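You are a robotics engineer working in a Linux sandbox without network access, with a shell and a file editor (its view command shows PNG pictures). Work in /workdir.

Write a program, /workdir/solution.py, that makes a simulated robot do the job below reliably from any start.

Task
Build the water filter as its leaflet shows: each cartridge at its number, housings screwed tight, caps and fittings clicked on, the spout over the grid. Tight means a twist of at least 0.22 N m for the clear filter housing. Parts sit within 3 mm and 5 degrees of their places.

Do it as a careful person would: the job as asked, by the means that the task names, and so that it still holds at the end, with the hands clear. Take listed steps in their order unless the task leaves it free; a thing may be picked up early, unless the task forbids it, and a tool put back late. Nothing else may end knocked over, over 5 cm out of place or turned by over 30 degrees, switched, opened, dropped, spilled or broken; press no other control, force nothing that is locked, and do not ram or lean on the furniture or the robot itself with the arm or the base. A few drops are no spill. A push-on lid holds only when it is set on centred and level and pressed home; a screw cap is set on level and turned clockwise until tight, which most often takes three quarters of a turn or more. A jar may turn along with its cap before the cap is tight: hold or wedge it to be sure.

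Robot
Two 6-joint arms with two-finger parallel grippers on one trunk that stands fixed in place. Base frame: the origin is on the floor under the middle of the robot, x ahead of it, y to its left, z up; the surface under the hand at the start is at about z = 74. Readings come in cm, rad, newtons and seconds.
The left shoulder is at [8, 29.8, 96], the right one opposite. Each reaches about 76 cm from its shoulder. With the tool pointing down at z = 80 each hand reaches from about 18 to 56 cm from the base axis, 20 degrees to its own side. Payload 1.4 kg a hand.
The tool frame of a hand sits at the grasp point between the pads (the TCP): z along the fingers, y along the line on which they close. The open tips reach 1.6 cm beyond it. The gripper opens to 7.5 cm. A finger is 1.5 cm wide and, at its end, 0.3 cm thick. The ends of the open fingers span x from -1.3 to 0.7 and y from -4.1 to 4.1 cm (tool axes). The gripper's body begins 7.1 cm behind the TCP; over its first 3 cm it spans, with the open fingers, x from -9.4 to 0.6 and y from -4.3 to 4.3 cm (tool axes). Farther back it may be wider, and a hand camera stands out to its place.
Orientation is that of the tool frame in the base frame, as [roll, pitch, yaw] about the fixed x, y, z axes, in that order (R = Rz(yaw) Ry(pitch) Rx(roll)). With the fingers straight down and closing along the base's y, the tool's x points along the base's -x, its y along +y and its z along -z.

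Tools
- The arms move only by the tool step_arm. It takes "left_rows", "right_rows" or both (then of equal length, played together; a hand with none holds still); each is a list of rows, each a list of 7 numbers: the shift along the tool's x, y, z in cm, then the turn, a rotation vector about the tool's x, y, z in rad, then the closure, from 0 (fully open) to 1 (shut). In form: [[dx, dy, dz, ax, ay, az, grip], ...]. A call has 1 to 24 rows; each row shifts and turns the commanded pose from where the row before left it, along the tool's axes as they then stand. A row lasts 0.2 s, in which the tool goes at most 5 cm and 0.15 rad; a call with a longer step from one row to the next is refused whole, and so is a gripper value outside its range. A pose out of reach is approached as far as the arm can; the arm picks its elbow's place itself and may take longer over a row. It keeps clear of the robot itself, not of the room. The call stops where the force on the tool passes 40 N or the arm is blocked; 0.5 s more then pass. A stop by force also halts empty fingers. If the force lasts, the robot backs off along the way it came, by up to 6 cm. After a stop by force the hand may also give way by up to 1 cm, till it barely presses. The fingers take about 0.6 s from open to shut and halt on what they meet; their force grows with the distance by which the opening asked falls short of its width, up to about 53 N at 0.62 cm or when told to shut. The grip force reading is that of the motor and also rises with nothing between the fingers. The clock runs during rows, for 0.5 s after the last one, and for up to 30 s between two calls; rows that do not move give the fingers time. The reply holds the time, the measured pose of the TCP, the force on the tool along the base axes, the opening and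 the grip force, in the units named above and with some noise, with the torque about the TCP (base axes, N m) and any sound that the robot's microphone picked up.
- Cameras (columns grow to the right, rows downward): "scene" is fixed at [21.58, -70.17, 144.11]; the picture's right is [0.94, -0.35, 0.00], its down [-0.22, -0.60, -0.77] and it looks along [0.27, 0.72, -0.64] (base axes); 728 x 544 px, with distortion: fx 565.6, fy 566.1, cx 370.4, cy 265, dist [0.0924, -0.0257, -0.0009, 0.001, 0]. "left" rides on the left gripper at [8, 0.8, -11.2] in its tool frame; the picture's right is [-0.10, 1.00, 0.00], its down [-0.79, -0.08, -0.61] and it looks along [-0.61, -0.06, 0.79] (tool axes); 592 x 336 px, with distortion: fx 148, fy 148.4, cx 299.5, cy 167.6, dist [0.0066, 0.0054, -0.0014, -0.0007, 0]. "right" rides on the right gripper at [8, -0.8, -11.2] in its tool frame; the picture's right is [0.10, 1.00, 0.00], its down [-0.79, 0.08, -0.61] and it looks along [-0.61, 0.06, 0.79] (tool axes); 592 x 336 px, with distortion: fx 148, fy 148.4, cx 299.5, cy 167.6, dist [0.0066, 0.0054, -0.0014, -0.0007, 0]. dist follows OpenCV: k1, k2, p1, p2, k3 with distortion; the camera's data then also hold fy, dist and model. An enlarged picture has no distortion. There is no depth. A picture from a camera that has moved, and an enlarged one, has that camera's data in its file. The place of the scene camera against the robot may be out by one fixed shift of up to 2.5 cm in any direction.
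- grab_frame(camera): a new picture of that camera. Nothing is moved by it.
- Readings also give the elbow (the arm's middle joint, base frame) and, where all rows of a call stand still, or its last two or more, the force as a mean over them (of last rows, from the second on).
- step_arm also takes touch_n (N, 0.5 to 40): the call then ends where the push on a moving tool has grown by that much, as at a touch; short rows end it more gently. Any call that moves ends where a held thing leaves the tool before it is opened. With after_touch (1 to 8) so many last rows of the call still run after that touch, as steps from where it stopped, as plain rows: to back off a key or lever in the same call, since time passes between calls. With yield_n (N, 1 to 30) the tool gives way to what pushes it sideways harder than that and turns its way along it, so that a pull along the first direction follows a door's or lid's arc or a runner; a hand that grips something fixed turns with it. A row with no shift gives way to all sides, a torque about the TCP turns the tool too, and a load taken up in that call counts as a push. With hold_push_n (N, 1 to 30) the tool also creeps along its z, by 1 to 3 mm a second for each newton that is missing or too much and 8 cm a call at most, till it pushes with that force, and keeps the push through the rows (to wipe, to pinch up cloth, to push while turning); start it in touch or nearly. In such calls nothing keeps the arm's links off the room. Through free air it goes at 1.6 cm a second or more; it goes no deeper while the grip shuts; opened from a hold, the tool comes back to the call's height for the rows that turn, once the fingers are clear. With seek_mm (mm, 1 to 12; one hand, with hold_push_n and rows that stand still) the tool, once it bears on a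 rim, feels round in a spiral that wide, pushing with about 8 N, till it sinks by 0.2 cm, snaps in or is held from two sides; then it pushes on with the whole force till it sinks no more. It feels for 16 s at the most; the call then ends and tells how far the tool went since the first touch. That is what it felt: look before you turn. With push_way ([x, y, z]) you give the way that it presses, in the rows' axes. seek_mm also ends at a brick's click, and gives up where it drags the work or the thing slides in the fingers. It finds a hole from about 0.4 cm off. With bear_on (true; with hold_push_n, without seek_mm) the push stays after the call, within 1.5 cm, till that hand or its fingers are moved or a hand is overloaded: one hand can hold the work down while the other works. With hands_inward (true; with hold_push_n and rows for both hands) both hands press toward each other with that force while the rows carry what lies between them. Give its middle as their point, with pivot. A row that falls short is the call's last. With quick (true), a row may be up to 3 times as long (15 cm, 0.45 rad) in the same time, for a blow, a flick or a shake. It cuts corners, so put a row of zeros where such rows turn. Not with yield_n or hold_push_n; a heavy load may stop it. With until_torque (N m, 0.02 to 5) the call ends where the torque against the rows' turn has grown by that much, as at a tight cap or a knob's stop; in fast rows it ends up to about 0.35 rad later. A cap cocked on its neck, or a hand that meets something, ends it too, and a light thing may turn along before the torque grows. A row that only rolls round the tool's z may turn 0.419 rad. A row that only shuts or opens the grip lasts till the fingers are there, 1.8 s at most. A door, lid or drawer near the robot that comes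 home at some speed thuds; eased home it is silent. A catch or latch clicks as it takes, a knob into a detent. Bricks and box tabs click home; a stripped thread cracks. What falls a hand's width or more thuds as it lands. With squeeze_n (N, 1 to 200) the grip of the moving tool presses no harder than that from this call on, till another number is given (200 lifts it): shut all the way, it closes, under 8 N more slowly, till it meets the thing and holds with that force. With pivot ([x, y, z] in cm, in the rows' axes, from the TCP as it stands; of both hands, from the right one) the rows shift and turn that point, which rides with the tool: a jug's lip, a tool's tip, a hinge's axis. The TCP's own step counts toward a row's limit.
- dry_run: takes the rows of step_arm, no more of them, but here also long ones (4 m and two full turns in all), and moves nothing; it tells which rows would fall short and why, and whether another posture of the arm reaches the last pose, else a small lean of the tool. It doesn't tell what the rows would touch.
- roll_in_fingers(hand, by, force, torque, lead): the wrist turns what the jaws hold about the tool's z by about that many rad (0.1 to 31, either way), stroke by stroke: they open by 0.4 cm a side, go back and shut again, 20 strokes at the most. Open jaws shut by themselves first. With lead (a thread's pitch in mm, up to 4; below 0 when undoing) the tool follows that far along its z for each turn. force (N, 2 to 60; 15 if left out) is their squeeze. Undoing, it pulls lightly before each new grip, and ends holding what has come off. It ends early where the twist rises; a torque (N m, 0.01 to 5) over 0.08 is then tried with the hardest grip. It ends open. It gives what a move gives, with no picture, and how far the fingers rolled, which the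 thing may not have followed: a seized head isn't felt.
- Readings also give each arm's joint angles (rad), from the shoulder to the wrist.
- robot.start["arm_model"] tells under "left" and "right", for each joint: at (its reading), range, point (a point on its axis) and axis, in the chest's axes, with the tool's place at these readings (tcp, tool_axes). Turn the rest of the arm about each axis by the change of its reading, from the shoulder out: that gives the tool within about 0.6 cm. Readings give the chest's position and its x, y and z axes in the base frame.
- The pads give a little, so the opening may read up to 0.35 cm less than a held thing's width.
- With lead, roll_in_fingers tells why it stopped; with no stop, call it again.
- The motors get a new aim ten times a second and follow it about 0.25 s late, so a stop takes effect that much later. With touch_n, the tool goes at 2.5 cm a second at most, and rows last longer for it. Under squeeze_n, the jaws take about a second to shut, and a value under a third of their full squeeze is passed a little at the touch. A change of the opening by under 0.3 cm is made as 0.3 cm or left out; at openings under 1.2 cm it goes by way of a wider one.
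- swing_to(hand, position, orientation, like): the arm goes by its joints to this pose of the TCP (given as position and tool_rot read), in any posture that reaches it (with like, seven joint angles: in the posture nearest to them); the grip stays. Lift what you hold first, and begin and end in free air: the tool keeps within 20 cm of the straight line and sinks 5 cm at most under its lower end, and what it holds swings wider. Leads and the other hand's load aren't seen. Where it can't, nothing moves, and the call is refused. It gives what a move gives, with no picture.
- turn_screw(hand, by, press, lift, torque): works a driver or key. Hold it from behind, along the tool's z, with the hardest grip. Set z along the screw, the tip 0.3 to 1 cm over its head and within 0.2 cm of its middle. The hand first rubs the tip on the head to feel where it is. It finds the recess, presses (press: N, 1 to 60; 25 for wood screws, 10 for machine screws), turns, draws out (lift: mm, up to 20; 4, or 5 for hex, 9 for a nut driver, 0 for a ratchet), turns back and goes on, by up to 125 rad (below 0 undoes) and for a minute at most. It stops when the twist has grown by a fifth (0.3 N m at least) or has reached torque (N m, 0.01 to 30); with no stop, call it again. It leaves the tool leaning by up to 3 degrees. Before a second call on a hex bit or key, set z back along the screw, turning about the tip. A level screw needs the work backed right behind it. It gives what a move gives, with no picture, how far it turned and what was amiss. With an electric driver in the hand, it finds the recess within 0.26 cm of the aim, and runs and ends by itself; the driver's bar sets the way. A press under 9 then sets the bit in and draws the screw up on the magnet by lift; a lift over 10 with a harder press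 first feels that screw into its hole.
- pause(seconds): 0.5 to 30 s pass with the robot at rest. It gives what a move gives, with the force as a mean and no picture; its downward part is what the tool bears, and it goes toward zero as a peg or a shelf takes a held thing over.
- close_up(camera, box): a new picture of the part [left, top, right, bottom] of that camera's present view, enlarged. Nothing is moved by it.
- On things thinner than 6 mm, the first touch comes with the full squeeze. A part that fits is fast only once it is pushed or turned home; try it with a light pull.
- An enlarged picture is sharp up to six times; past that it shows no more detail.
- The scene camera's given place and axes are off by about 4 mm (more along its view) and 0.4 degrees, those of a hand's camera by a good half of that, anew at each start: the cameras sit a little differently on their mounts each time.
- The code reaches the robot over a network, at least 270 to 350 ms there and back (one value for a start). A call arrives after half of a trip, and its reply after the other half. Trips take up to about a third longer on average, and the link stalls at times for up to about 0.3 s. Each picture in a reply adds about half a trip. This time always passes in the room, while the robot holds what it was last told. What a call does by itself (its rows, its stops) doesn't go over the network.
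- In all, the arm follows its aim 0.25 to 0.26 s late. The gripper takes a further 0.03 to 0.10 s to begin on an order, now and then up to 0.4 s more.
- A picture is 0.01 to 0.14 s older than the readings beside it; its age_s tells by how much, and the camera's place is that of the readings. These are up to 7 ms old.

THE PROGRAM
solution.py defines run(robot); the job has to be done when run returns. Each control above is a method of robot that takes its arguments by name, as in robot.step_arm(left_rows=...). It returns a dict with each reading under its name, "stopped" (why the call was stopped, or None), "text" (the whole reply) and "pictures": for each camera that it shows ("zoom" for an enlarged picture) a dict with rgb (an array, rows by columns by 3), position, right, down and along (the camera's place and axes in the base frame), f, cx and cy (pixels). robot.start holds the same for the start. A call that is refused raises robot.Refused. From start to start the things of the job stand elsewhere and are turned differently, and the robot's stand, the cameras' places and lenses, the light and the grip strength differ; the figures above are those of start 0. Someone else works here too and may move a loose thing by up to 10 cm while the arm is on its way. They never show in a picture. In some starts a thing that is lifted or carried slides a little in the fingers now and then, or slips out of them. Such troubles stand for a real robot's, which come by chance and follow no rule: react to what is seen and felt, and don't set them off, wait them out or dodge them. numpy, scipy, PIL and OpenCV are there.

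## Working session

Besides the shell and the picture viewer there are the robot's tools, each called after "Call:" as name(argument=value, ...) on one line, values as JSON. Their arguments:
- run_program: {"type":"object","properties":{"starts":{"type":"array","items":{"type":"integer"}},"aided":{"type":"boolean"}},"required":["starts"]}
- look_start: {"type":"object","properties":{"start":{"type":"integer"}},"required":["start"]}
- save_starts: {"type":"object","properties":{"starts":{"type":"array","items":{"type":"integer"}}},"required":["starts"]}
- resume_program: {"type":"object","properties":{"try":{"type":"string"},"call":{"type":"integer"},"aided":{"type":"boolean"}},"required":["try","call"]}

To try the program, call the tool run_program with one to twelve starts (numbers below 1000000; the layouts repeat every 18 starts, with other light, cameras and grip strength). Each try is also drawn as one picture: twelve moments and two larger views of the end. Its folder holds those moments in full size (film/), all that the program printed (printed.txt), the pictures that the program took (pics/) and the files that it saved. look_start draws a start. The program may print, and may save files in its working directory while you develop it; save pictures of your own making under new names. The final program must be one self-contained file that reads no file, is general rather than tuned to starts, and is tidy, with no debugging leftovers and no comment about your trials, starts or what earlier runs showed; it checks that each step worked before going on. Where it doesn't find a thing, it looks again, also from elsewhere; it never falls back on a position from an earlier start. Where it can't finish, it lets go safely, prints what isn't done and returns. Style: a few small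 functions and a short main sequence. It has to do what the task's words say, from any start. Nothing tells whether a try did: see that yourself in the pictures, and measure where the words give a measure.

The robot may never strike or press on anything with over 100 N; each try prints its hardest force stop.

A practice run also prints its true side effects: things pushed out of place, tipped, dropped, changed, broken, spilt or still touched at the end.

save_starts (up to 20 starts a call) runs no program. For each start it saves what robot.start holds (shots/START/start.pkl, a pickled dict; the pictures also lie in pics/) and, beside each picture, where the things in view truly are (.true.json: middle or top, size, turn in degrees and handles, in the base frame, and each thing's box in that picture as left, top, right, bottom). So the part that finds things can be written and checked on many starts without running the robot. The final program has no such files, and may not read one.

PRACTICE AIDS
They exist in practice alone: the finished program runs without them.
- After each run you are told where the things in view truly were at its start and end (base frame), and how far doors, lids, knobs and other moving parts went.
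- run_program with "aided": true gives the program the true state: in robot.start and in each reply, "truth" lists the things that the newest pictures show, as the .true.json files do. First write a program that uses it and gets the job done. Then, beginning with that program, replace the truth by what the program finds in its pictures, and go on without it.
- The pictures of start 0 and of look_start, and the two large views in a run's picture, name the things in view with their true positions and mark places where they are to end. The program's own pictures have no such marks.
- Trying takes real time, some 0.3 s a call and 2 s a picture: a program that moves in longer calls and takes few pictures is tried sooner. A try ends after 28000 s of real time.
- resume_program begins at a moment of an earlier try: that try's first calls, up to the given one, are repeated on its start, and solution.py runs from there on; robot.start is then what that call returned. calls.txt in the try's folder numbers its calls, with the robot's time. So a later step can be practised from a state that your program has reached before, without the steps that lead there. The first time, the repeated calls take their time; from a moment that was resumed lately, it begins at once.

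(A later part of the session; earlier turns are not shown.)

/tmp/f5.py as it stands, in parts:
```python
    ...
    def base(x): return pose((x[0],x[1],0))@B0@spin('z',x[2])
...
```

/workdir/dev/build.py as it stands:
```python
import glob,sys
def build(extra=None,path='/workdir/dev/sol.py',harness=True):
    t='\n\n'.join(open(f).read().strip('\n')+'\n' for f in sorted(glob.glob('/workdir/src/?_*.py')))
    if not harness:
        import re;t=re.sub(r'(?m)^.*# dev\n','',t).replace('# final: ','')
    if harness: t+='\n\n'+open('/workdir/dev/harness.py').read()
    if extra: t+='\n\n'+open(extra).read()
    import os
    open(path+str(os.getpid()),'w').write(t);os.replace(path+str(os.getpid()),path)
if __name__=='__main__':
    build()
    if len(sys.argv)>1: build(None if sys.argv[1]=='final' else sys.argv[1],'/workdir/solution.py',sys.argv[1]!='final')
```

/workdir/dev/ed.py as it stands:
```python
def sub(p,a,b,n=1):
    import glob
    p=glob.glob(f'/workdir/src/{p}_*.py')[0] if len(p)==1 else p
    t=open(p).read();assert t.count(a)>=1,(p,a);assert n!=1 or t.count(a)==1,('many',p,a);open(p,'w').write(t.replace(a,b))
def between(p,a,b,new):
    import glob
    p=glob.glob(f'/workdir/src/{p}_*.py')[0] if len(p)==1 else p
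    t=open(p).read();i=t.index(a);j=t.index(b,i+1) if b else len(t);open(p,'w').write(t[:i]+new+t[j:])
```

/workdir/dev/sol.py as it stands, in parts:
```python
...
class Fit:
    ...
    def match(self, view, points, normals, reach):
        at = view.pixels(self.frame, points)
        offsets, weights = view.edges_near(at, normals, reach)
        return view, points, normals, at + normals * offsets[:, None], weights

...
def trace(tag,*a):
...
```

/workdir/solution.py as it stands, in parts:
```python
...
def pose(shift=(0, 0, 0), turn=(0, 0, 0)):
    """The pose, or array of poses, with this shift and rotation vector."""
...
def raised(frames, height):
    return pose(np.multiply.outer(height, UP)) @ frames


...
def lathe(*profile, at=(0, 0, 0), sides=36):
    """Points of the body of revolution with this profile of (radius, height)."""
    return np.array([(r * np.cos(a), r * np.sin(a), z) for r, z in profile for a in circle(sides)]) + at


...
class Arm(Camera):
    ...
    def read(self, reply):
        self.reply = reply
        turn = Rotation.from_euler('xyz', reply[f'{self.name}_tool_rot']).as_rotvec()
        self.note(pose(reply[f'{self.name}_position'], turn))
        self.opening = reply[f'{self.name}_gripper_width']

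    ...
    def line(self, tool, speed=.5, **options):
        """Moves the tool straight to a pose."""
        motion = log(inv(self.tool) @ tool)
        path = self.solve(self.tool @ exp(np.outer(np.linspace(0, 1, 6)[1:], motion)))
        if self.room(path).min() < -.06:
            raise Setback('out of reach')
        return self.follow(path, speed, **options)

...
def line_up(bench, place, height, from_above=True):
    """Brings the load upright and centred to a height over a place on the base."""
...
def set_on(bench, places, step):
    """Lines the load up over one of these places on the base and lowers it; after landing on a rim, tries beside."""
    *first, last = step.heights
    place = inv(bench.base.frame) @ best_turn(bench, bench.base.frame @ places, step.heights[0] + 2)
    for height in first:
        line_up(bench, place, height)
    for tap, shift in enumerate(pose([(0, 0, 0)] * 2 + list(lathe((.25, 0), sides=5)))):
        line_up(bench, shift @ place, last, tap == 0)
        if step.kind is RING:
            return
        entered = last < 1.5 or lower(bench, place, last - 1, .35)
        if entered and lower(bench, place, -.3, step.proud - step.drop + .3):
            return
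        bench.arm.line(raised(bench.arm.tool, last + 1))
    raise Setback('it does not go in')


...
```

Call:
resume_program(try="043_start111", call=526, aided=true)

```text
start 111: the program ran to its end; ended at 1572 s after 226 calls; force stops 0; side effects: none; picture: runs/045_start111/film.png
truly, at the start (base frame, cm): red seal ring middle [47.0, -7.9, 76.0], turned -90.0 degrees; white filter cartridge middle [33.4, 41.5, 79.1], turned 36.0 degrees; red seal ring middle [47.0, -16.3, 76.0], turned -90.0 degrees; black filter cartridge middle [32.2, 48.3, 79.1], turned 141.0 degrees; red seal ring middle [47.0, -24.7, 76.0], turned -90.0 degrees; orange filter cartridge middle [33.9, 30.1, 79.1], turned 49.0 degrees; grey drip dish middle [21.3, -13.7, 74.8], turned -64.0 degrees; steel drip grid middle [28.8, -27.0, 75.1], turned -17.0 degrees; blue end cap middle [24.1, 31.0, 74.7], turned 81.0 degrees; clear filter housing middle [48.6, 31.2, 76.9], turned 47.0 degrees; blue end cap middle [22.1, 37.5, 74.7], turned 76.0 degrees; clear filter housing middle [51.1, 39.7, 79.8], turned -103.0 degrees; blue end cap middle [18.0, 44.3, 74.7], turned -35.0 degrees; clear filter housing middle [48.6, 50.2, 76.9], turned -27.0 degrees; curved spout middle [36.8, -4.8, 75.4], turned 69.0 degrees; black flow knob middle [51.5, 1.2, 75.2], turned 87.0 degrees
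truly, at the end (base frame, cm): red seal ring middle [42.5, 20.5, 77.6], turned -36.0 degrees; white filter cartridge middle [42.4, 20.5, 82.5], turned 0.0 degrees; red seal ring middle [42.5, 11.7, 77.6], turned -85.0 degrees; black filter cartridge middle [42.5, 11.7, 82.5], turned 78.0 degrees; red seal ring middle [42.5, 2.9, 77.6], turned -96.0 degrees; orange filter cartridge middle [42.4, 2.9, 82.5], turned 25.0 degrees; grey drip dish middle [21.3, -13.7, 74.8], turned -64.0 degrees; steel drip grid middle [28.8, -27.0, 75.1], turned -17.0 degrees; blue end cap middle [42.4, 2.9, 87.6], turned -56.0 degrees; clear filter housing middle [48.6, 31.2, 76.9], turned 47.0 degrees; blue end cap middle [42.4, 20.5, 87.6], turned -46.0 degrees; clear filter housing middle [51.1, 39.7, 79.8], turned -103.0 degrees; blue end cap middle [42.5, 11.7, 87.6], turned 173.0 degrees; clear filter housing middle [48.6, 50.2, 76.9], turned -27.0 degrees; curved spout middle [36.8, -4.8, 75.4], turned 69.0 degrees; black flow knob middle [33.9, 6.5, 78.6], turned 73.0 degrees
```

```bash
cd /workdir; grep -v -E "base by|^   off" runs/045_start111/trace.txt | cut -c1-160 | head -120; grep -E "left the tool|thud|blocked" runs/045_start111/calls.log | cut -c1-250
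```

```text
== 8 cap 0 c 526 t 989.0
   wall 0.0 cpu 0.0 {} MB 128
  inspect #0 cap sup 0.88 n 39 ov 0.64 d [-0.3 -0.1 -2.2] mm tilt 4.0
   ends 0 72.2 up 1.0
  plan left 13.43 4.65 station lean 48.0 137.0 w 3
  part1/2 #2 cap sup 0.70 n 71 d [ 0.7 -2.5  0.2] mm tilt 1.5
   at [ 1.64  2.84 -1.27] 
   grasp 2.87 3
  part1/2 #3 cap sup 0.63 n 55 d [-1.8  2.  -2.6] mm tilt 9.1
  inspect #4 cap sup 0.48 n 52 ov 0.68 d [-4.9 -3.2 -9.8] mm tilt 2.4
   ends 17.8 -6.4 up 0.02
  plan left 4.94 1.46  lean 12.0 77.0 w 3
  part1/2 #6 cap sup 0.69 n 69 d [-2.5  3.5  5.4] mm tilt 2.7
   at [-0.65 -0.96  0.38] 
   grasp 2.87 3
  part0/1 #7 cap sup 0.66 n 58 d [ 1.4 -0.3  0.6] mm tilt 0.7
  part0/1 #11 cap sup 0.80 n 88 d [0.2 0.5 1.5] mm tilt 1.7
  part0/1 #16 cap sup 0.79 n 87 d [ 1.7 -2.   0.6] mm tilt 0.3
  part0/1 #21 cap sup 0.89 n 32 d [ 1.2 -0.1 -0.1] mm tilt 0.2
   down -0.3 [ 1.42 -1.19  1.64] 1.7 [-0.8, 0.2, -0.9] c 578
   push [-2.7, 1.4, 16.1] [42.96  1.67 86.28] None
   push [4.1, -2.7, 16.6] [42.67  2.12 85.64] None
  part0/1 #26 cap sup 0.95 n 39 d [-0.2  0.1 -0.5] mm tilt 0.0
  misfit [0.24 0.49 0.01 0.  ]
  inspect #28 knob sup 0.76 n 37 ov 0.58 d [ 0.1 -1.4  0.2] mm tilt 1.5
   ends 0 -30.8 up 1.0
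KNOB up 1.0 ([51.5, 1.2, 75.2], 0, 87.0)
  plan left 12.44 3.8 station lean 48.0 137.0 w 3
  part0/2 #30 knob sup 0.34 n 37 d [ 0.2  0.6 -0.2] mm tilt 0.1
!! dev setback it is not seen where it should be
  find base #31  sup 0.78 n 1884 d [ 2.6  4.  -0.4] mm tilt 0.2
  inspect #32 knob sup 0.73 n 43 ov 0.57 d [-2.9 -3.5  2.4] mm tilt 178.6
   ends 0 -30.8 up 1.0
KNOB up 1.0 ([51.5, 1.2, 75.2], 0, 87.0)
  plan left 15.43 5.78 station lean 46.0 137.0 w 3
  part0/2 #34 knob sup 0.34 n 37 d [ 5.8  3.9 -3.6] mm tilt 0.0
!! dev setback it is not seen where it should be
  find base #35  sup 0.78 n 1873 d [2.1 2.8 0.5] mm tilt 0.2
  inspect #36 knob sup 0.73 n 43 ov 0.59 d [0.2 3.  0.8] mm tilt 179.1
   ends 0 -34.0 up 1.0
KNOB up 1.0 ([51.5, 1.2, 75.2], 0, 87.0)
  plan left 15.64 6.84 station lean 48.0 137.0 w 3
  part1/2 #38 knob sup 0.37 n 40 d [ 3.8 -1.1 -5. ] mm tilt 0.6
   at [ 0.31 -1.62 -1.  ] 
   grasp 2.83 3
  part0/1 #39 knob sup 0.79 n 65 d [-0.   0.6  1.8] mm tilt 2.9
  inspect #40 knob sup 0.62 n 60 ov 0.60 d [ 3.2  3.6 -4.2] mm tilt 179.7
   ends 7.45 21.6 up 0.01
KNOB up -0.01 ([21.8, 26.9, 75.5], 90, 0.0)
  plan left 9.65 1.35 station lean 144.0 144.0 w 3
  part0/1 #42 knob sup 0.93 n 84 d [1.  4.9 1. ] mm tilt 0.3
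   at [ 0.82  1.03 -0.28] 
   grasp 2.9 3
  part0/1 #43 knob sup 0.93 n 30 d [-0.6  0.3  0.6] mm tilt 0.0
!! dev setback the arm did not get there
  find base #44  sup 0.78 n 1871 d [2.4 3.1 0.5] mm tilt 0.2
  inspect #45 knob sup 0.56 n 29 ov 0.53 d [-20.2 -10.1 -39.8] mm tilt 90.4
   ends 0 58.0 up 1.0
  inspect #47 knob sup 0.59 n 32 ov 0.58 d [1.8 1.  4.5] mm tilt 179.4
   ends 0 59.05 up 1.0
KNOB up -1.0 ([31.1, 28.7, 75.2], 180, -104.0)
== 15 knob 0 c 664 t 1359.7
   wall 7.2 cpu 1.4 {'step_arm': 5.1, 'close_up': 0.7} MB 264
  plan left 11.48 4.77 station lean 40.0 50.0 w 3
  part1/2 #49 knob sup 0.63 n 76 d [-0.9  2.2 -3.7] mm tilt 0.7
   at [-0.95  0.05  0.54] 
   grasp 2.83 3
  part0/2 #50 knob sup 0.56 n 62 d [ 0.2 -1.2  0.2] mm tilt 0.9
  inspect #51 knob sup 0.72 n 38 ov 0.59 d [ 7.4 35.2 -3. ] mm tilt 89.7
   ends 0 34.16 up 1.0
  inspect #53 knob sup 0.72 n 39 ov 0.62 d [3.2 2.5 2.4] mm tilt 179.5
   ends 0 37.54 up 1.0
  plan left 10.27 2.82 station lean 47.0 137.0 w 3
  part0/2 #55 knob sup 0.53 n 58 d [-0.7 -4.8 -4.8] mm tilt 0.0
   at [ 1.73  2.79 -0.91] 
   grasp 2.83 3
  part0/2 #56 knob sup 0.60 n 55 d [-1.1  0.4 -1.6] mm tilt 4.9
  inspect #57 knob sup 0.60 n 69 ov 0.63 d [-1.5 -0.2 -5. ] mm tilt 3.9
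   ends 42.2 0 up 0.01
  plan left 3.15 1.42  lean 33.0 56.0 w 3
  part0/1 #59 knob sup 0.90 n 49 d [2.8 4.8 0.7] mm tilt 0.4
   at [0.13 0.73 1.34] 
   grasp 2.87 3
  part0/1 #60 knob sup 0.93 n 36 d [-0.6  0.1 -0.2] mm tilt 0.8
  part0/2 #64 knob sup 0.64 n 30 d [ 1.6 -0.6  2.1] mm tilt 0.9
  part0/1 #69 knob sup 0.70 n 44 d [ 1.1 -0.6 -0.4] mm tilt 0.6
  part0/1 #74 knob sup 0.74 n 46 d [ 0.3 -0.6 -1. ] mm tilt 0.1
   down 0.6 [-0.16  1.17  2.91] 1.3 [-0.3, 0.1, -1.9] c 738
  part0/1 #79 knob sup 0.67 n 42 d [ 0.7 -0.4  0.6] mm tilt 0.3
   down -0.3 [0.9  2.12 0.36] 0.6 [1.8, -1.3, -3.3] c 743
   push [-1.1, -0.2, 16.0] [34.46  5.8  77.04] None
   push [5.3, -5.4, 12.5] [34.23  6.08 76.75] None
  part0/2 #84 knob sup 0.64 n 60 d [-0.3  0.   0.6] mm tilt 0.0
  misfit [0.25 0.61 0.02 0.  ]
650 1327.0 step_arm left rows 11 {} p [33.53, 29.59, 80.83] F [-1.8, -0.7, 0.8] w 0.0 stopped in row 11 (left hand): the held thing left the tool; the commanded pose is now the measured one | stopped in row 11 (left hand): the held thing left the too
```

```bash
cd /workdir; cat > /tmp/d1.py <<'EOF'
import glob,re,numpy as np
pat=[(0,0)]*2+[(2.5*np.cos(a),2.5*np.sin(a)) for a in np.arange(5)*2*np.pi/5]
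for d in sorted(glob.glob('/workdir/runs/0[34]*_start*/trace.txt')):
    seq=[];head=''
    def flush():
        hi=[s for s in seq if s[2]>4.5 and 'housing' not in head]
        if len(seq)>=3 and len(hi)>=1 and seq[0][2]>4.5 and (len(hi)>1 or 'cap' in head): print(d.split('/')[-2],head,' '.join('(%.1f %.1f|%.0f)'%tuple(s[:3]) for s in seq))
    for l in open(d):
        if l.startswith('=='): flush();seq=[];head=' '.join(l.split()[1:4])
        m=re.match(r'   down (\S+) \[(.*?)\]',l)
        if m: v=list(map(float,m[2].split()));seq.append([v[0],v[1],v[2]-10*max(float(m[1]),0)])
    flush()
EOF
python /tmp/d1.py | grep -v start111; grep -n -A3 "^def circle" src/a_geometry.py
```

```text
034_start28 14 elbow 0 (3.3 -4.3|6) (3.3 -3.5|6) (12.1 -6.6|5) (2.9 1.8|6) (-1.9 1.9|0) (-1.1 1.9|-0)
040_start32 14 elbow 0 (1.6 -1.8|6) (2.0 0.6|8) (2.3 -5.2|2) (6.5 -4.1|2)
043_start103 6 cap 0 (2.0 -1.0|5) (0.9 -0.5|5) (1.2 0.5|6) (2.6 1.7|7) (-0.0 0.6|12) (0.0 -0.5|6) (0.5 -1.8|8)
043_start103 16 spout 0 (1.9 1.9|5) (2.2 3.2|7) (3.1 4.2|7) (2.7 6.5|7) (0.3 4.4|8) (2.0 2.3|7) (3.0 0.5|8)
043_start106 5 orange cartridge (0.9 -0.5|5) (3.3 -3.0|6) (0.6 0.1|-1) (0.6 0.1|-0)
043_start108 16 spout 0 (0.2 3.9|7) (0.2 0.7|4) (4.7 -2.2|6) (0.5 1.8|5) (-2.3 3.4|7) (-1.9 -3.0|3) (0.1 -2.3|6)
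59:def circle(count):
60-    return np.arange(count) * 2 * PI / count
61-
62-
```

```bash
cd /workdir; python - <<'EOF'
exec(open('/workdir/dev/ed.py').read())
sub('k',"""    for tap, shift in enumerate(pose([(0, 0, 0)] * 2 + list(lathe((.25, 0), sides=5)))):
        line_up(bench, shift @ place, last, tap == 0)
""","""    swerves = [np.zeros(3)]  # how far the load has gone sideways on its ways down
    for tap, shift in enumerate([(0, 0, 0)] * 2 + list(lathe((.25, 0), sides=5))):
        aim = pose(shift - np.median(swerves, 0)) @ place
        line_up(bench, aim, last, tap == 0)
""")
sub('k',"""        bench.arm.line(raised(bench.arm.tool, last + 1))
""","""        swerves.append((inv(bench.base.frame) @ bench.arm.part.frame - aim)[:3, 3] * (1, 1, 0))
        bench.arm.line(raised(bench.arm.tool, last + 1))
""")
EOF
cd dev; python build.py final; cd ..; awk 'length>120{print FILENAME": "FNR": "length}' solution.py; grep -n -E "# dev|say\(|trace\(|open\(|pickle|TODO" solution.py; python -m pyflakes solution.py 2>&1 | head; wc solution.py; sed -n 1,150p solution.py
```

```text
python3.13: No module named pyflakes
 1993 12371 98142 solution.py
"""Builds the water filter of the leaflet with two arms. Lengths are in cm, poses are 4 x 4 matrices."""
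from contextlib import suppress
from copy import copy
from functools import cache, cached_property
from itertools import islice, product

import cv2
import numpy as np
from numpy.linalg import inv, norm
from scipy import ndimage
from scipy.optimize import least_squares
from scipy.spatial import ConvexHull
from scipy.spatial.transform import Rotation

cv2.setNumThreads(1)
RANDOM = np.random.default_rng(0)
PI = np.pi
UP = np.array([0., 0., 1.])
TABLE = 74.0


class Setback(Exception):
    """A step did not work; it may be tried again."""


# ---------------------------------------------------------------- poses

def pose(shift=(0, 0, 0), turn=(0, 0, 0)):
    """The pose, or array of poses, with this shift and rotation vector."""
    shift, turn = np.broadcast_arrays(np.asarray(shift, float), np.asarray(turn, float))
    out = np.zeros(shift.shape[:-1] + (4, 4))
    out[..., :3, :3] = Rotation.from_rotvec(turn.reshape(-1, 3).copy()).as_matrix().reshape(shift.shape + (3,))
    out[..., :3, 3] = shift
    out[..., 3, 3] = 1
    return out


def spin(axis, angle):
    return pose(turn=np.multiply.outer(angle, np.eye(3)['xyz'.index(axis)]))


def exp(twist):
    return pose(twist[..., :3], twist[..., 3:])


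def log(frame):
    turn = Rotation.from_matrix(frame[..., :3, :3].reshape(-1, 3, 3)).as_rotvec()
    return np.concatenate([frame[..., :3, 3], turn.reshape(frame.shape[:-2] + (3,))], -1)


def apply(frame, points):
    return np.asarray(points, float) @ np.swapaxes(frame[..., :3, :3], -1, -2) + frame[..., None, :3, 3]


def unit(vectors):
    return vectors / (norm(vectors, axis=-1, keepdims=True) + 1e-12)


def circle(count):
    return np.arange(count) * 2 * PI / count


def raised(frames, height):
    return pose(np.multiply.outer(height, UP)) @ frames


def level(frame, height):
    """The frame set upright at this height."""
    return pose((*frame[:2, 3], height), (0, 0, np.arctan2(frame[1, 0], frame[0, 0])))


def doubt(frame, shift, turn):
    """Columns: the small motions of these sizes along and about the axes of frame, as twists."""
    axes, origin = frame[:3, :3], frame[:3, 3]
    twists = np.block([[axes, np.cross(origin, axes.T).T], [np.zeros((3, 3)), axes]])
    return twists * np.r_[np.broadcast_to(shift, 3), np.broadcast_to(turn, 3)]


def climb(score, frames, spread, rounds=6, brood=60):
    """Improves each frame by ever smaller random motions; gives frames and scores, best first."""
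    for level in range(rounds):
        twists = RANDOM.normal(size=(len(frames), brood, spread.shape[-1])) @ np.swapaxes(spread, -1, -2)
        twists[:, 0] = 0
        trials = frames[:, None] @ exp(twists * .7 ** level)
        scores = score(trials.reshape(-1, 4, 4)).reshape(len(frames), brood)
        frames = trials[np.arange(len(frames)), scores.argmax(1)]
    order = np.argsort(-scores.max(1))
    return frames[order], scores.max(1)[order]


# ---------------------------------------------------------------- kinematics

LOW = np.array([-2.58, -1.536, .56, -1.536, -1.536, -2.059])  # with a straighter elbow the force readings run wild
HIGH = np.array([2.58, 2.059, 3.054, 1.536, 1.536, 2.059])


def links(side, joints):
    """Frames of the six links and of the tool; side is 1 for the left arm, -1 for the right."""
    q = np.moveaxis(np.asarray(joints, float), -1, 0)
    chain = [((6, 30 * side, 96), 'z', q[0]), ((2, 0, 0), 'y', q[1]), ((0, 0, 26.4), 'y', q[2] - PI / 2),
             ((24.5, 0, 6), 'y', q[3]), ((7.4, 0, 0), 'z', -q[4]), ((0, 0, 0), 'x', q[5]),
             ((16.63, 0, -4.4), 'y', PI / 2)]
    frames = [np.eye(4)]
    for shift, axis, angle in chain:
        frames.append(frames[-1] @ pose(shift, np.multiply.outer(angle, np.eye(3)['xyz'.index(axis)])))
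    return frames[1:]


def forward(side, joints):
    return links(side, joints)[-1]


def inverse(side, tool):
    """The joint angles for these tool poses; out of reach they lie beyond the joints' ranges."""
    x, y, z, place = (tool[..., :3, i] for i in range(4))
    wrist = place - 16.63 * z - 4.4 * x - (6, 30 * side, 96)
    yaw = np.arctan2(wrist[..., 1], wrist[..., 0])
    cos, sin = np.cos(yaw), np.sin(yaw)
    across = [v[..., 1] * cos - v[..., 0] * sin for v in (x, y, z)]
    pitch = np.arctan2(-z[..., 2], z[..., 0] * cos + z[..., 1] * sin)
    out = np.hypot(wrist[..., 0], wrist[..., 1]) - 2 - 7.4 * np.cos(pitch)
    up = wrist[..., 2] + 7.4 * np.sin(pitch)
    upper, fore = 26.4, np.hypot(24.5, 6)
    bend = np.arccos(np.clip((out ** 2 + up ** 2 - upper ** 2 - fore ** 2) / (2 * upper * fore), -1, 1))
    shoulder = np.arctan2(out, up) - np.arctan2(fore * np.sin(bend), upper + fore * np.cos(bend))
    elbow = bend + np.arctan2(6, 24.5)
    return np.stack([yaw, shoulder, elbow, pitch - shoulder - elbow + PI / 2,
                     -np.arcsin(np.clip(across[2], -1, 1)), np.arctan2(across[0], across[1])], -1)


def sag(side, joints):
    """How far the joints give under the arm's weight."""
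    frames = links(side, joints)
    masses = [(1, (0, 0, 13), 1.2), (2, (12, 0, 4), .9), (3, (4, 0, 0), .4), (5, (6, 0, 0), 1.)]
    give = np.zeros(6)
    for joint, axis, softness in ((1, (0, 1, 0), .0007), (2, (0, 1, 0), .0031), (3, (0, 1, 0), .0052),
                                  (4, (0, 0, -1), .017)):
        moment = sum(mass * (apply(frames[link], [at])[0] - frames[joint][:3, 3])
                     for link, at, mass in masses if link >= joint)
        give[joint] = softness * np.cross(moment, -.098 * UP) @ frames[joint][:3, :3] @ axis
    return give


# ---------------------------------------------------------------- shapes

def hull(points):
    """The face planes of a convex hull, and samples of its edges: point, direction and both normals."""
    body = ConvexHull(points)
    planes, samples = body.equations, []
    for face, neighbours in enumerate(body.neighbors):
```

```bash
cd /workdir; cat src/g_calibration.py; grep -n "#" solution.py | grep -v -- "-----" | cut -c1-170
```

```text
# ---------------------------------------------------------------- calibration

def find_base(camera, box, base, reach, blockers=()):
    """The pose in which a roughly calibrated camera sees the base, within reach of where it is thought; or None."""
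    view = camera.picture(box)
    tint = view.tints
    white = (norm(tint[..., :2] - (.16, .1), axis=2) < .08) & (tint[..., 2] > -.1)
    white = cv2.GaussianBlur(white.astype(np.float32), (0, 0), 3)
    inner = np.array([(x, y, 0) for x in np.linspace(-7.5, 7.5, 6) for y in np.linspace(-12, 12, 8)])
    outer = np.array([(x, y, 0) for x in np.linspace(-12, 12, 7) for y in np.linspace(-16, 16, 9)
                      if abs(x) > 11 or abs(y) > 15])

    def score(frames):
        return sample(white, view.pixels(frames, inner)).mean(1) - sample(white, view.pixels(frames, outer)).mean(1)

    shifts = pose([(x, y, 0) for x in range(-reach, reach + 1, 2) for y in range(-reach, reach + 1, 2)])
    frames = (base.frame @ shifts[:, None] @ spin('z', np.linspace(-.6, .6, 7))).reshape(-1, 4, 4)
    frames, _ = climb(score, frames[np.argsort(-score(frames))[:40:5]], doubt(np.eye(4), (1, 1, 0), (0, 0, .1)))
    for frame in (frames[0], base.frame, *frames[1:4]):
        spread = np.hstack([doubt(inv(frame) @ camera.camera, 1, 4.5 / camera.lens['f']), doubt(np.eye(4), 1, .04)])
        close = camera.zoom(apply(frame, base.shape.points), 3, blockers)
        fit = locate([close], base.shape, frame, spread)
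        fit = locate([close], base.shape, fit.frame, spread / 3)
        trace('find base', fit, [close], base.shape, frame)  # dev
        if fit.support > .5 and fit.found > 200:
            return fit.frame
    return None


def sight_base(arm, base, shift, turn):
    """What one picture of the base tells about the arm: its angles, the base from the camera, and a weight."""
    view = arm.zoom(apply(base, BASE.points), 1 + 2 * shift)
    wrist = inv(base) @ arm.tool @ pose((-4, 0, -15))
    spread = doubt(wrist, shift, turn)
    fit = locate([view], BASE, base, spread)
    fit = fit if fit.support > .6 else locate([view], BASE, fit.frame, spread / 2)
    if fit.support < .55 or fit.found < 200:
        return None
    play = doubt(wrist, .08, .004)
    return arm, arm.bent, inv(arm.camera) @ fit.frame, inv(np.linalg.cholesky(inv(fit.certainty) + play @ play.T))


def adjust(arms, mounts, sights, base):
    """Sets the joint offsets, shoulder shift and camera mount that bring all sights to one base; gives that."""
    likely = np.r_[9, 9, 1, np.tile([.02, .02, .02, .05, .04, .04, .4, .3, .3, .05, .05, .1, .004, .004, .004], 2)]

    def misses(values):
        frame = pose((*values[:2], 0)) @ base @ spin('z', values[2])
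        out = [values / likely]
        for arm, own in zip(arms, values[3:].reshape(2, -1)):
            arm.offsets, arm.shift, arm.mount = own[:6], own[6:9], mounts[arm] @ exp(own[9:])
            mine = [sight[1:] for sight in sights if sight[0] is arm]
            if mine:
                angles, seen, weights = map(np.array, zip(*mine))
                error = log(inv(frame) @ arm.place(angles + arm.offsets) @ arm.mount @ seen)
                out.append((weights @ error[..., None]).ravel())
        return np.concatenate(out)

    values = least_squares(misses, np.zeros(len(likely)), x_scale=likely, loss='soft_l1', f_scale=3).x
    misses(values)
    return pose((*values[:2], 0)) @ base @ spin('z', values[2])


def calibrate(arms):
    """Finds the base, and calibrates both arms by looking at it from several postures; gives the base's pose."""
    base, sights, mounts = None, [], {arm: arm.mount for arm in arms}
    for arm in arms:
        arm.grip(FULL_OPENING)
        arm.follow([arm.solve(arm.over(arm.joints[0] * arm.side, 26, 103, .15))])
    for arm in arms:
        arm.follow([arm.solve(arm.parked)])
    for arm in arms:
        for x, y in [(46, 3) if base is None else base[:2, 3], (38, 10), (38, -8), (56, -8), (56, 10)]:
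            arm.follow([arm.solve(arm.overlook(x, y))])
            mount = arm.find_fingers()
            arm.mount = mounts[arm] = mounts[arm] if mount is None else mount
            seen = find_base(arm, WIDER_VIEW, Body(BASE, pose((48, 0, TABLE + BASE_HEIGHT))), 22)
            if seen is not None:
                break
        else:
            raise Setback('the base is not found')
        sights.append(sight_base(arm, seen, .2, .01))
        base = level(seen, TABLE + BASE_HEIGHT) if base is None else base
        base = adjust(arms, mounts, [s for s in sights if s], base)
        for joints in calibration_postures(arm, base):
            arm.follow([joints])
            sights.append(sight_base(arm, base, .5, .025))
            base = adjust(arms, mounts, [s for s in sights if s], base)
        arm.follow([arm.solve(arm.parked)])
    say('sights', [s is not None for s in sights].count(True), base[:2, 3], log(base)[5])  # dev
    return base


def calibration_postures(arm, base):
    """Varied postures above all parts, in which the base lies in the free part of the picture."""
    places = RANDOM.uniform((-1.1, 26, 96, 0, 0), (0, 52, 102, .8, 0), (400, 5))
    turns = exp(RANDOM.uniform(-1, 1, (400, 10, 6)) * (0, 0, 0, .5, 0, 1.4))
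    tools = (np.array([arm.over(*place) for place in places])[:, None] @ turns).reshape(-1, 4, 4)
    joints = arm.solve(tools)
    at = View(arm.lens, np.eye(4)).pixels(inv(tools @ arm.mount) @ base, [(0, 0, 0)])[:, 0]
    behind = apply(inv(base), tools[:, :3, 3])[:, 0] > 0
    joints = joints[(arm.room(joints) > .1) & (abs(at - (300, 95)) < (70, 30)).all(1) & ~behind]
    chosen = [arm.joints]
    while len(chosen) < 6 and len(joints):
        chosen.append(joints[norm(joints[:, None] - chosen, axis=2).min(1).argmax()])
    return sorted(chosen[1:], key=lambda angles: angles[5])
93:LOW = np.array([-2.58, -1.536, .56, -1.536, -1.536, -2.059])  # with a straighter elbow the force readings run wild
312:COLOURS = {  # tints and how much they vary
323:                            (-5.2, -8.97, 2.42), (-6.6, -9.1, 2.3)])  # height, back edge and thickness
324:FINGERTIP = pose((.05, 0, 1.5))  # the middle of the edge in which the shut fingers end
442:EDGE_ERROR = 3  # pixels; large, since neighbouring points of an edge err alike
610:FRICTION = np.array([.001, .003, .003, .009, .009, .009])  # how far each joint trails its command
611:STIFFNESS = np.array([300, 450, 290, 25, 13, 9])  # N m per rad
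613:TABLE_VIEW = [152, 0, 448, 168]  # the part of a hand's picture that the gripper leaves free
673:        self.goal, self.mishaps = self.tool, []  # the last pose asked for, and those at which something went wrong
674:        self.snapped = False  # whether a snap has been heard since a part was last fetched
675:        self.part = self.load = self.width = self.origin = None  # what it holds, how, and where it took it
873:CONVINCING = .23  # the merit of a fit that needs no second search
1118:WRIST_BALLS = [(0, 0, 0), (7.4, 0, 4), (7.4, 0, 7)]  # in the frame of the fourth link, whose motor stands out far
1119:SLACK = 1.3  # by how much the fingers open wider than the thing between them
1120:RING_DIP = .45  # how much deeper the fingers go round a ring, so that their tips may rest on what it lies on
1324:PINCHES = {  # a frame between the pads, whose y is the line on which they close; the width; a cost
1337:SWIVELS = {ELBOW: range(-165, 180, 15), SPOUT: range(-165, 50, 15)}  # the turns, in degrees, in which these go on
1338:SET_DOWN = {RING: RING.rests[:1], SPOUT: SPOUT.rests[:2],  # where these differ from the ways in which a thing may rest
1343:FRONT_EDGE = -21.5  # how far before the base's middle the table surely reaches
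1345:         GRID, DISH, KNOB, SPOUT, ELBOW, *[RING] * 3]  # all loose things, those that are easily found first
1383:# Pairs of a rise and a spread: how a part may be off its pose.
1726:    swerves = [np.zeros(3)]  # how far the load has gone sideways on its ways down
1917:    if step.kind is ELBOW:  # small and grey, it is easily mistaken from afar
```

```bash
cd /workdir; python - <<'EOF'
import ast,builtins,importlib.util
t=open('solution.py').read();tree=ast.parse(t)
sp=importlib.util.spec_from_file_location('s','solution.py');m=importlib.util.module_from_spec(sp);sp.loader.exec_module(m)
stored={n.id for n in ast.walk(tree) if isinstance(n,ast.Name) and not isinstance(n.ctx,ast.Load)}|{a.arg for a in ast.walk(tree) if isinstance(a,ast.arg)}|{n.name for n in ast.walk(tree) if isinstance(n,(ast.FunctionDef,ast.ClassDef,ast.ExceptHandler))}
loads=[n.id for n in ast.walk(tree) if isinstance(n,ast.Name) and isinstance(n.ctx,ast.Load)]+[n.attr for n in ast.walk(tree) if isinstance(n,ast.Attribute)]
print('undefined',{n.id for n in ast.walk(tree) if isinstance(n,ast.Name) and n.id not in stored and not hasattr(m,n.id) and not hasattr(builtins,n.id)})
print('unused',[k for k in vars(m) if not k.startswith('__') and k not in loads],[n.name for n in ast.walk(tree) if isinstance(n,ast.FunctionDef) and n.name not in loads])
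EOF
cp solution.py /tmp/final_v2.py; rm -rf /tmp/src_v2; cp -r src /tmp/src_v2; rm -rf __pycache__
```

```text
undefined set()
unused ['run'] ['run']
```

Call:
run_program(starts=[120,121,122,123,124,125])

```text
start 120: the program ran to its end; ended at 2599 s after 1269 calls; force stops 2, the hardest at 40 N; side effects: none; picture: runs/046_start120/film.png
truly, at the start (base frame, cm): red seal ring middle [59.4, -14.5, 76.0], turned -95.0 degrees; white filter cartridge middle [48.2, 36.6, 79.1], turned -148.0 degrees; red seal ring middle [58.7, -22.9, 76.0], turned -95.0 degrees; black filter cartridge middle [32.6, 30.4, 79.1], turned -72.0 degrees; red seal ring middle [58.0, -31.3, 76.0], turned -95.0 degrees; orange filter cartridge middle [46.5, 25.8, 79.1], turned -140.0 degrees; grey drip dish middle [35.3, -14.0, 74.8], turned 54.0 degrees; steel drip grid middle [34.7, -26.0, 75.1], turned 160.0 degrees; blue end cap middle [29.2, 11.8, 74.7], turned -169.0 degrees; clear filter housing middle [57.7, 25.8, 76.9], turned 86.0 degrees; blue end cap middle [40.2, 30.0, 74.7], turned -140.0 degrees; clear filter housing middle [56.5, 34.5, 79.8], turned -90.0 degrees; blue end cap middle [40.9, 40.0, 74.7], turned -24.0 degrees; clear filter housing middle [70.1, 42.3, 76.9], turned -73.0 degrees; curved spout middle [50.2, -18.8, 76.1], turned 150.0 degrees; black flow knob middle [45.9, -31.5, 75.2], turned 59.0 degrees
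truly, at the end (base frame, cm): red seal ring middle [52.7, 15.4, 77.6], turned -96.0 degrees; white filter cartridge middle [52.7, 15.4, 82.5], turned -173.0 degrees; red seal ring middle [52.7, 6.6, 77.6], turned -95.0 degrees; black filter cartridge middle [52.8, 6.6, 82.5], turned -104.0 degrees; red seal ring middle [52.8, -2.1, 77.6], turned -106.0 degrees; orange filter cartridge middle [52.8, -2.1, 82.5], turned -165.0 degrees; grey drip dish middle [44.2, 9.7, 78.2], turned 90.0 degrees; steel drip grid middle [44.2, 9.6, 78.9], turned -90.0 degrees; blue end cap middle [52.8, 6.6, 87.6], turned -148.0 degrees; clear filter housing middle [52.7, 15.4, 83.7], turned -112.0 degrees; blue end cap middle [52.7, 15.4, 87.6], turned -46.0 degrees; clear filter housing middle [52.8, 6.6, 83.7], turned 30.0 degrees; blue end cap middle [52.8, -2.1, 87.6], turned -72.0 degrees; clear filter housing middle [52.8, -2.2, 83.7], turned 12.0 degrees; curved spout middle [44.1, 13.9, 84.0], turned -90.0 degrees; black flow knob middle [44.2, 1.4, 78.6], turned 104.0 degrees
elbow: there is no way to hold it
elbow: there is no way to hold it
spout: the arm did not get there
The water filter is built.

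start 121: the program ran to its end; ended at 2500 s after 1305 calls; force stops 0; side effects: none; picture: runs/046_start121/film.png
truly, at the start (base frame, cm): red seal ring middle [57.0, -17.9, 76.0], turned -90.0 degrees; white filter cartridge middle [37.0, 32.2, 79.1], turned -160.0 degrees; red seal ring middle [57.0, -26.3, 76.0], turned -90.0 degrees; black filter cartridge middle [44.0, 38.5, 79.1], turned -85.0 degrees; red seal ring middle [57.0, -34.7, 76.0], turned -90.0 degrees; orange filter cartridge middle [49.2, 21.0, 79.1], turned -93.0 degrees; grey drip dish middle [37.2, -23.5, 74.8], turned 177.0 degrees; steel drip grid middle [48.3, -35.1, 75.1], turned -93.0 degrees; blue end cap middle [30.4, 4.8, 74.7], turned 114.0 degrees; clear filter housing middle [57.9, 20.0, 79.8], turned -82.0 degrees; blue end cap middle [31.2, 15.6, 74.7], turned -111.0 degrees; clear filter housing middle [59.2, 27.8, 76.9], turned 54.0 degrees; blue end cap middle [28.9, 28.0, 74.7], turned 103.0 degrees; clear filter housing middle [56.6, 40.4, 76.9], turned -106.0 degrees; curved spout middle [46.1, -14.4, 75.2], turned 62.0 degrees; black flow knob middle [34.1, -8.6, 75.2], turned 126.0 degrees
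truly, at the end (base frame, cm): red seal ring middle [52.5, 10.4, 77.6], turned -120.0 degrees; white filter cartridge middle [52.5, 10.5, 82.5], turned -177.0 degrees; red seal ring middle [52.6, 1.6, 77.6], turned -90.0 degrees; black filter cartridge middle [52.5, 1.7, 82.5], turned -132.0 degrees; red seal ring middle [52.4, -7.1, 77.6], turned -34.0 degrees; orange filter cartridge middle [52.5, -7.1, 82.5], turned -123.0 degrees; grey drip dish middle [43.8, 4.7, 78.2], turned 90.0 degrees; steel drip grid middle [43.9, 4.7, 78.9], turned 90.0 degrees; blue end cap middle [52.5, 1.7, 87.6], turned -179.0 degrees; clear filter housing middle [52.5, 10.5, 83.7], turned 87.0 degrees; blue end cap middle [52.5, 10.5, 87.6], turned -98.0 degrees; clear filter housing middle [52.5, 1.7, 83.7], turned 21.0 degrees; blue end cap middle [52.5, -7.1, 87.6], turned 132.0 degrees; clear filter housing middle [52.5, -7.1, 83.7], turned -51.0 degrees; curved spout middle [44.0, 9.0, 84.0], turned -90.0 degrees; black flow knob middle [43.9, -3.5, 78.6], turned 178.0 degrees
spout: it does not go in
The water filter is built.

start 122: the program ran to its end; ended at 2677 s after 1302 calls; force stops 0; side effects: none; picture: runs/046_start122/film.png
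truly, at the start (base frame, cm): red seal ring middle [54.6, -11.9, 76.0], turned -82.0 degrees; white filter cartridge middle [48.5, 28.4, 79.1], turned 161.0 degrees; red seal ring middle [55.8, -20.2, 76.0], turned -82.0 degrees; black filter cartridge middle [50.5, 42.0, 79.1], turned -23.0 degrees; red seal ring middle [57.0, -28.5, 76.0], turned -82.0 degrees; orange filter cartridge middle [42.0, 27.7, 79.1], turned -115.0 degrees; grey drip dish middle [32.4, 3.6, 74.8], turned 132.0 degrees; steel drip grid middle [30.6, -26.3, 75.1], turned 166.0 degrees; blue end cap middle [34.6, 21.1, 74.7], turned 96.0 degrees; clear filter housing middle [57.2, 26.7, 79.8], turned -87.0 degrees; blue end cap middle [34.1, 34.0, 74.7], turned -40.0 degrees; clear filter housing middle [66.4, 30.8, 79.8], turned -103.0 degrees; blue end cap middle [44.3, 33.9, 74.7], turned -179.0 degrees; clear filter housing middle [62.0, 45.0, 76.9], turned -159.0 degrees; curved spout middle [46.8, -22.0, 75.5], turned 77.0 degrees; black flow knob middle [29.1, -9.9, 75.2], turned 67.0 degrees
truly, at the end (base frame, cm): red seal ring middle [52.5, 15.6, 77.6], turned -27.0 degrees; white filter cartridge middle [52.5, 15.6, 82.5], turned 142.0 degrees; red seal ring middle [52.7, -2.0, 77.6], turned -17.0 degrees; black filter cartridge middle [52.6, 6.8, 82.5], turned -68.0 degrees; red seal ring middle [52.6, 6.8, 77.6], turned -3.0 degrees; orange filter cartridge middle [52.6, -2.0, 82.5], turned -136.0 degrees; grey drip dish middle [43.8, 9.8, 78.2], turned 90.0 degrees; steel drip grid middle [43.8, 9.8, 78.9], turned -90.0 degrees; blue end cap middle [52.5, 15.6, 87.6], turned 93.0 degrees; clear filter housing middle [52.5, 15.6, 83.7], turned 83.0 degrees; blue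 end cap middle [52.6, -2.0, 87.6], turned -43.0 degrees; clear filter housing middle [52.6, 6.8, 83.7], turned 37.0 degrees; blue end cap middle [52.6, 6.8, 87.6], turned 146.0 degrees; clear filter housing middle [52.6, -2.0, 83.7], turned 23.0 degrees; curved spout middle [44.0, 14.1, 84.0], turned -89.0 degrees; black flow knob middle [44.0, 1.5, 78.6], turned 120.0 degrees
ring: the arm did not get there
ring: the fingers did not get round it
ring: the fingers did not get round it
ring: the arm did not get there
spout: the arm did not get there
The water filter is built.

start 123: the program ran to its end; ended at 2303 s after 1157 calls; force stops 0; side effects: none; picture: runs/046_start123/film.png
truly, at the start (base frame, cm): red seal ring middle [62.1, -18.5, 76.0], turned -90.0 degrees; white filter cartridge middle [47.0, 27.3, 79.1], turned 1.0 degrees; red seal ring middle [62.1, -26.9, 76.0], turned -90.0 degrees; black filter cartridge middle [53.3, 32.4, 79.1], turned 33.0 degrees; red seal ring middle [62.2, -35.3, 76.0], turned -90.0 degrees; orange filter cartridge middle [53.1, 24.4, 79.1], turned 62.0 degrees; grey drip dish middle [37.3, -19.7, 74.8], turned -24.0 degrees; steel drip grid middle [47.8, -35.9, 75.1], turned -44.0 degrees; blue end cap middle [35.0, 15.1, 74.7], turned 13.0 degrees; clear filter housing middle [63.3, 21.2, 76.9], turned 16.0 degrees; blue end cap middle [35.6, 25.5, 74.7], turned -22.0 degrees; clear filter housing middle [65.8, 29.5, 76.9], turned 129.0 degrees; blue end cap middle [40.1, 31.4, 74.7], turned -99.0 degrees; clear filter housing middle [66.9, 42.4, 76.9], turned -48.0 degrees; curved spout middle [48.3, -21.1, 75.7], turned 96.0 degrees; black flow knob middle [36.1, -32.6, 75.2],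 turned 81.0 degrees
truly, at the end (base frame, cm): red seal ring middle [57.5, 10.4, 77.6], turned -134.0 degrees; white filter cartridge middle [57.5, 10.5, 82.5], turned -3.0 degrees; red seal ring middle [57.4, 1.7, 77.6], turned -131.0 degrees; black filter cartridge middle [57.5, 1.7, 82.5], turned 5.0 degrees; red seal ring middle [57.3, -7.2, 77.6], turned -44.0 degrees; orange filter cartridge middle [57.4, -7.1, 82.5], turned 33.0 degrees; grey drip dish middle [48.8, 4.7, 78.2], turned 89.0 degrees; steel drip grid middle [48.8, 4.7, 78.9], turned 89.0 degrees; blue end cap middle [57.5, 10.5, 87.6], turned -51.0 degrees; clear filter housing middle [57.5, 10.5, 83.7], turned -96.0 degrees; blue end cap middle [57.5, 1.7, 87.6], turned -45.0 degrees; clear filter housing middle [57.4, 1.7, 83.7], turned -69.0 degrees; blue end cap middle [57.4, -7.1, 87.6], turned -109.0 degrees; clear filter housing middle [57.4, -7.1, 83.7], turned -51.0 degrees; curved spout middle [48.9, 9.0, 84.0], turned -90.0 degrees; black flow knob middle [48.8, -3.5, 78.6], turned 129.0 degrees
The water filter is built.

start 124: the program ran to its end; ended at 2755 s after 1329 calls; force stops 0; side effects: none; picture: runs/046_start124/film.png
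truly, at the start (base frame, cm): red seal ring middle [64.5, -12.5, 76.0], turned -101.0 degrees; white filter cartridge middle [39.2, 21.0, 79.1], turned -74.0 degrees; red seal ring middle [62.9, -20.7, 76.0], turned -101.0 degrees; black filter cartridge middle [44.8, 43.2, 79.1], turned 150.0 degrees; red seal ring middle [61.3, -29.0, 76.0], turned -101.0 degrees; orange filter cartridge middle [49.5, 25.7, 79.1], turned 157.0 degrees; grey drip dish middle [37.7, -11.2, 74.8], turned -39.0 degrees; steel drip grid middle [36.8, -30.4, 75.1], turned 52.0 degrees; blue end cap middle [33.8, 13.7, 74.7], turned -26.0 degrees; clear filter housing middle [62.7, 26.0, 76.9], turned -175.0 degrees; blue end cap middle [35.6, 27.3, 74.7], turned 52.0 degrees; clear filter housing middle [61.5, 34.5, 79.8], turned -90.0 degrees; blue end cap middle [42.1, 32.4, 74.7], turned -58.0 degrees; clear filter housing middle [58.1, 45.0, 76.9], turned -32.0 degrees; curved spout middle [47.2, -21.2, 75.2], turned -11.0 degrees; black flow knob middle [49.9, -32.2, 75.2], turned -105.0 degrees
truly, at the end (base frame, cm): red seal ring middle [57.7, 15.5, 77.6], turned 28.0 degrees; white filter cartridge middle [57.7, 15.5, 82.5], turned -72.0 degrees; red seal ring middle [57.5, 6.7, 77.6], turned -126.0 degrees; black filter cartridge middle [57.6, 6.8, 82.5], turned 100.0 degrees; red seal ring middle [57.4, -2.1, 77.6], turned -137.0 degrees; orange filter cartridge middle [57.4, -2.0, 82.5], turned 134.0 degrees; grey drip dish middle [49.0, 9.9, 78.2], turned 89.0 degrees; steel drip grid middle [49.1, 10.0, 78.9], turned 89.0 degrees; blue end cap middle [57.6, 6.8, 87.6], turned -45.0 degrees; clear filter housing middle [57.4, -2.1, 83.7], turned -50.0 degrees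; blue end cap middle [57.7, 15.5, 87.6], turned 41.0 degrees; clear filter housing middle [57.6, 15.5, 83.7], turned 51.0 degrees; blue end cap middle [57.4, -2.0, 87.6], turned -97.0 degrees; clear filter housing middle [57.5, 6.7, 83.7], turned 91.0 degrees; curved spout middle [49.0, 14.1, 84.0], turned -91.0 degrees; black flow knob middle [48.8, 1.6, 78.6], turned -59.0 degrees
cap: out of reach
cap: it is not seen where it should be
The water filter is built.

start 125: the program ran to its end; ended at 2840 s after 1353 calls; force stops 1, the hardest at 50 N; side effects: none; picture: runs/046_start125/film.png
truly, at the start (base frame, cm): red seal ring middle [51.3, -27.7, 76.0], turned -84.0 degrees; white filter cartridge middle [30.6, 12.8, 79.1], turned 62.0 degrees; red seal ring middle [52.3, -36.0, 76.0], turned -84.0 degrees; black filter cartridge middle [47.6, 29.2, 79.1], turned -127.0 degrees; red seal ring middle [53.2, -44.4, 76.0], turned -84.0 degrees; orange filter cartridge middle [45.0, 11.4, 79.1], turned -93.0 degrees; grey drip dish middle [24.6, -13.5, 74.8], turned -80.0 degrees; steel drip grid middle [35.1, -46.0, 75.1], turned -180.0 degrees; blue end cap middle [23.0, -2.9, 74.7], turned 43.0 degrees; clear filter housing middle [53.2, 10.8, 79.8], turned -97.0 degrees; blue end cap middle [21.1, 10.8, 74.7], turned 50.0 degrees; clear filter housing middle [62.7, 18.9, 79.8], turned -98.0 degrees; blue end cap middle [25.9, 25.3, 74.7], turned 37.0 degrees; clear filter housing middle [44.0, 18.8, 79.8], turned -67.0 degrees; curved spout middle [34.1, -38.9, 75.8], turned -113.0 degrees; black flow knob middle [26.6, -26.0, 75.2], turned 154.0 degrees
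truly, at the end (base frame, cm): red seal ring middle [47.6, 0.4, 77.6], turned -44.0 degrees; white filter cartridge middle [47.5, 0.4, 82.5], turned 45.0 degrees; red seal ring middle [47.6, -8.4, 77.6], turned -38.0 degrees; black filter cartridge middle [47.6, -8.4, 82.5], turned -173.0 degrees; red seal ring middle [47.5, -17.3, 77.6], turned -79.0 degrees; orange filter cartridge middle [47.5, -17.2, 82.5], turned -120.0 degrees; grey drip dish middle [39.0, -5.4, 78.2], turned 90.0 degrees; steel drip grid middle [38.9, -5.4, 78.9], turned -90.0 degrees; blue end cap middle [47.5, 0.4, 87.6], turned 94.0 degrees; clear filter housing middle [47.6, 0.4, 83.7], turned -61.0 degrees; blue end cap middle [47.5, -17.2, 87.6], turned -17.0 degrees; clear filter housing middle [47.5, -17.2, 83.7], turned 43.0 degrees; blue end cap middle [47.6, -8.4, 87.6], turned -3.0 degrees; clear filter housing middle [47.5, -8.4, 83.7], turned 38.0 degrees; curved spout middle [39.0, -1.1, 84.0], turned -89.0 degrees; black flow knob middle [38.9, -13.6, 78.6], turned -133.0 degrees
ring: it does not sit right
cap: it is not seen where it should be
elbow: the fingers did not get round it
spout: the fingers did not get round it
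The water filter is built.
```

```bash
cd /workdir; ls runs | tail -20; ls runs/046_start120; cmp solution.py /tmp/final_v2.py && echo same; df -h /workdir | tail -1
```

```text
041_start100
041_start101
041_start102
041_start103
041_start104
041_start105
043_start102
043_start103
043_start106
043_start108
043_start111
043_start117
044_start111
045_start111
046_start120
046_start121
046_start122
046_start123
046_start124
046_start125
calls.txt
film
film.png
pics
printed.txt
solution.py
same
/dev/vda        252G   47G   36G  57% /
```

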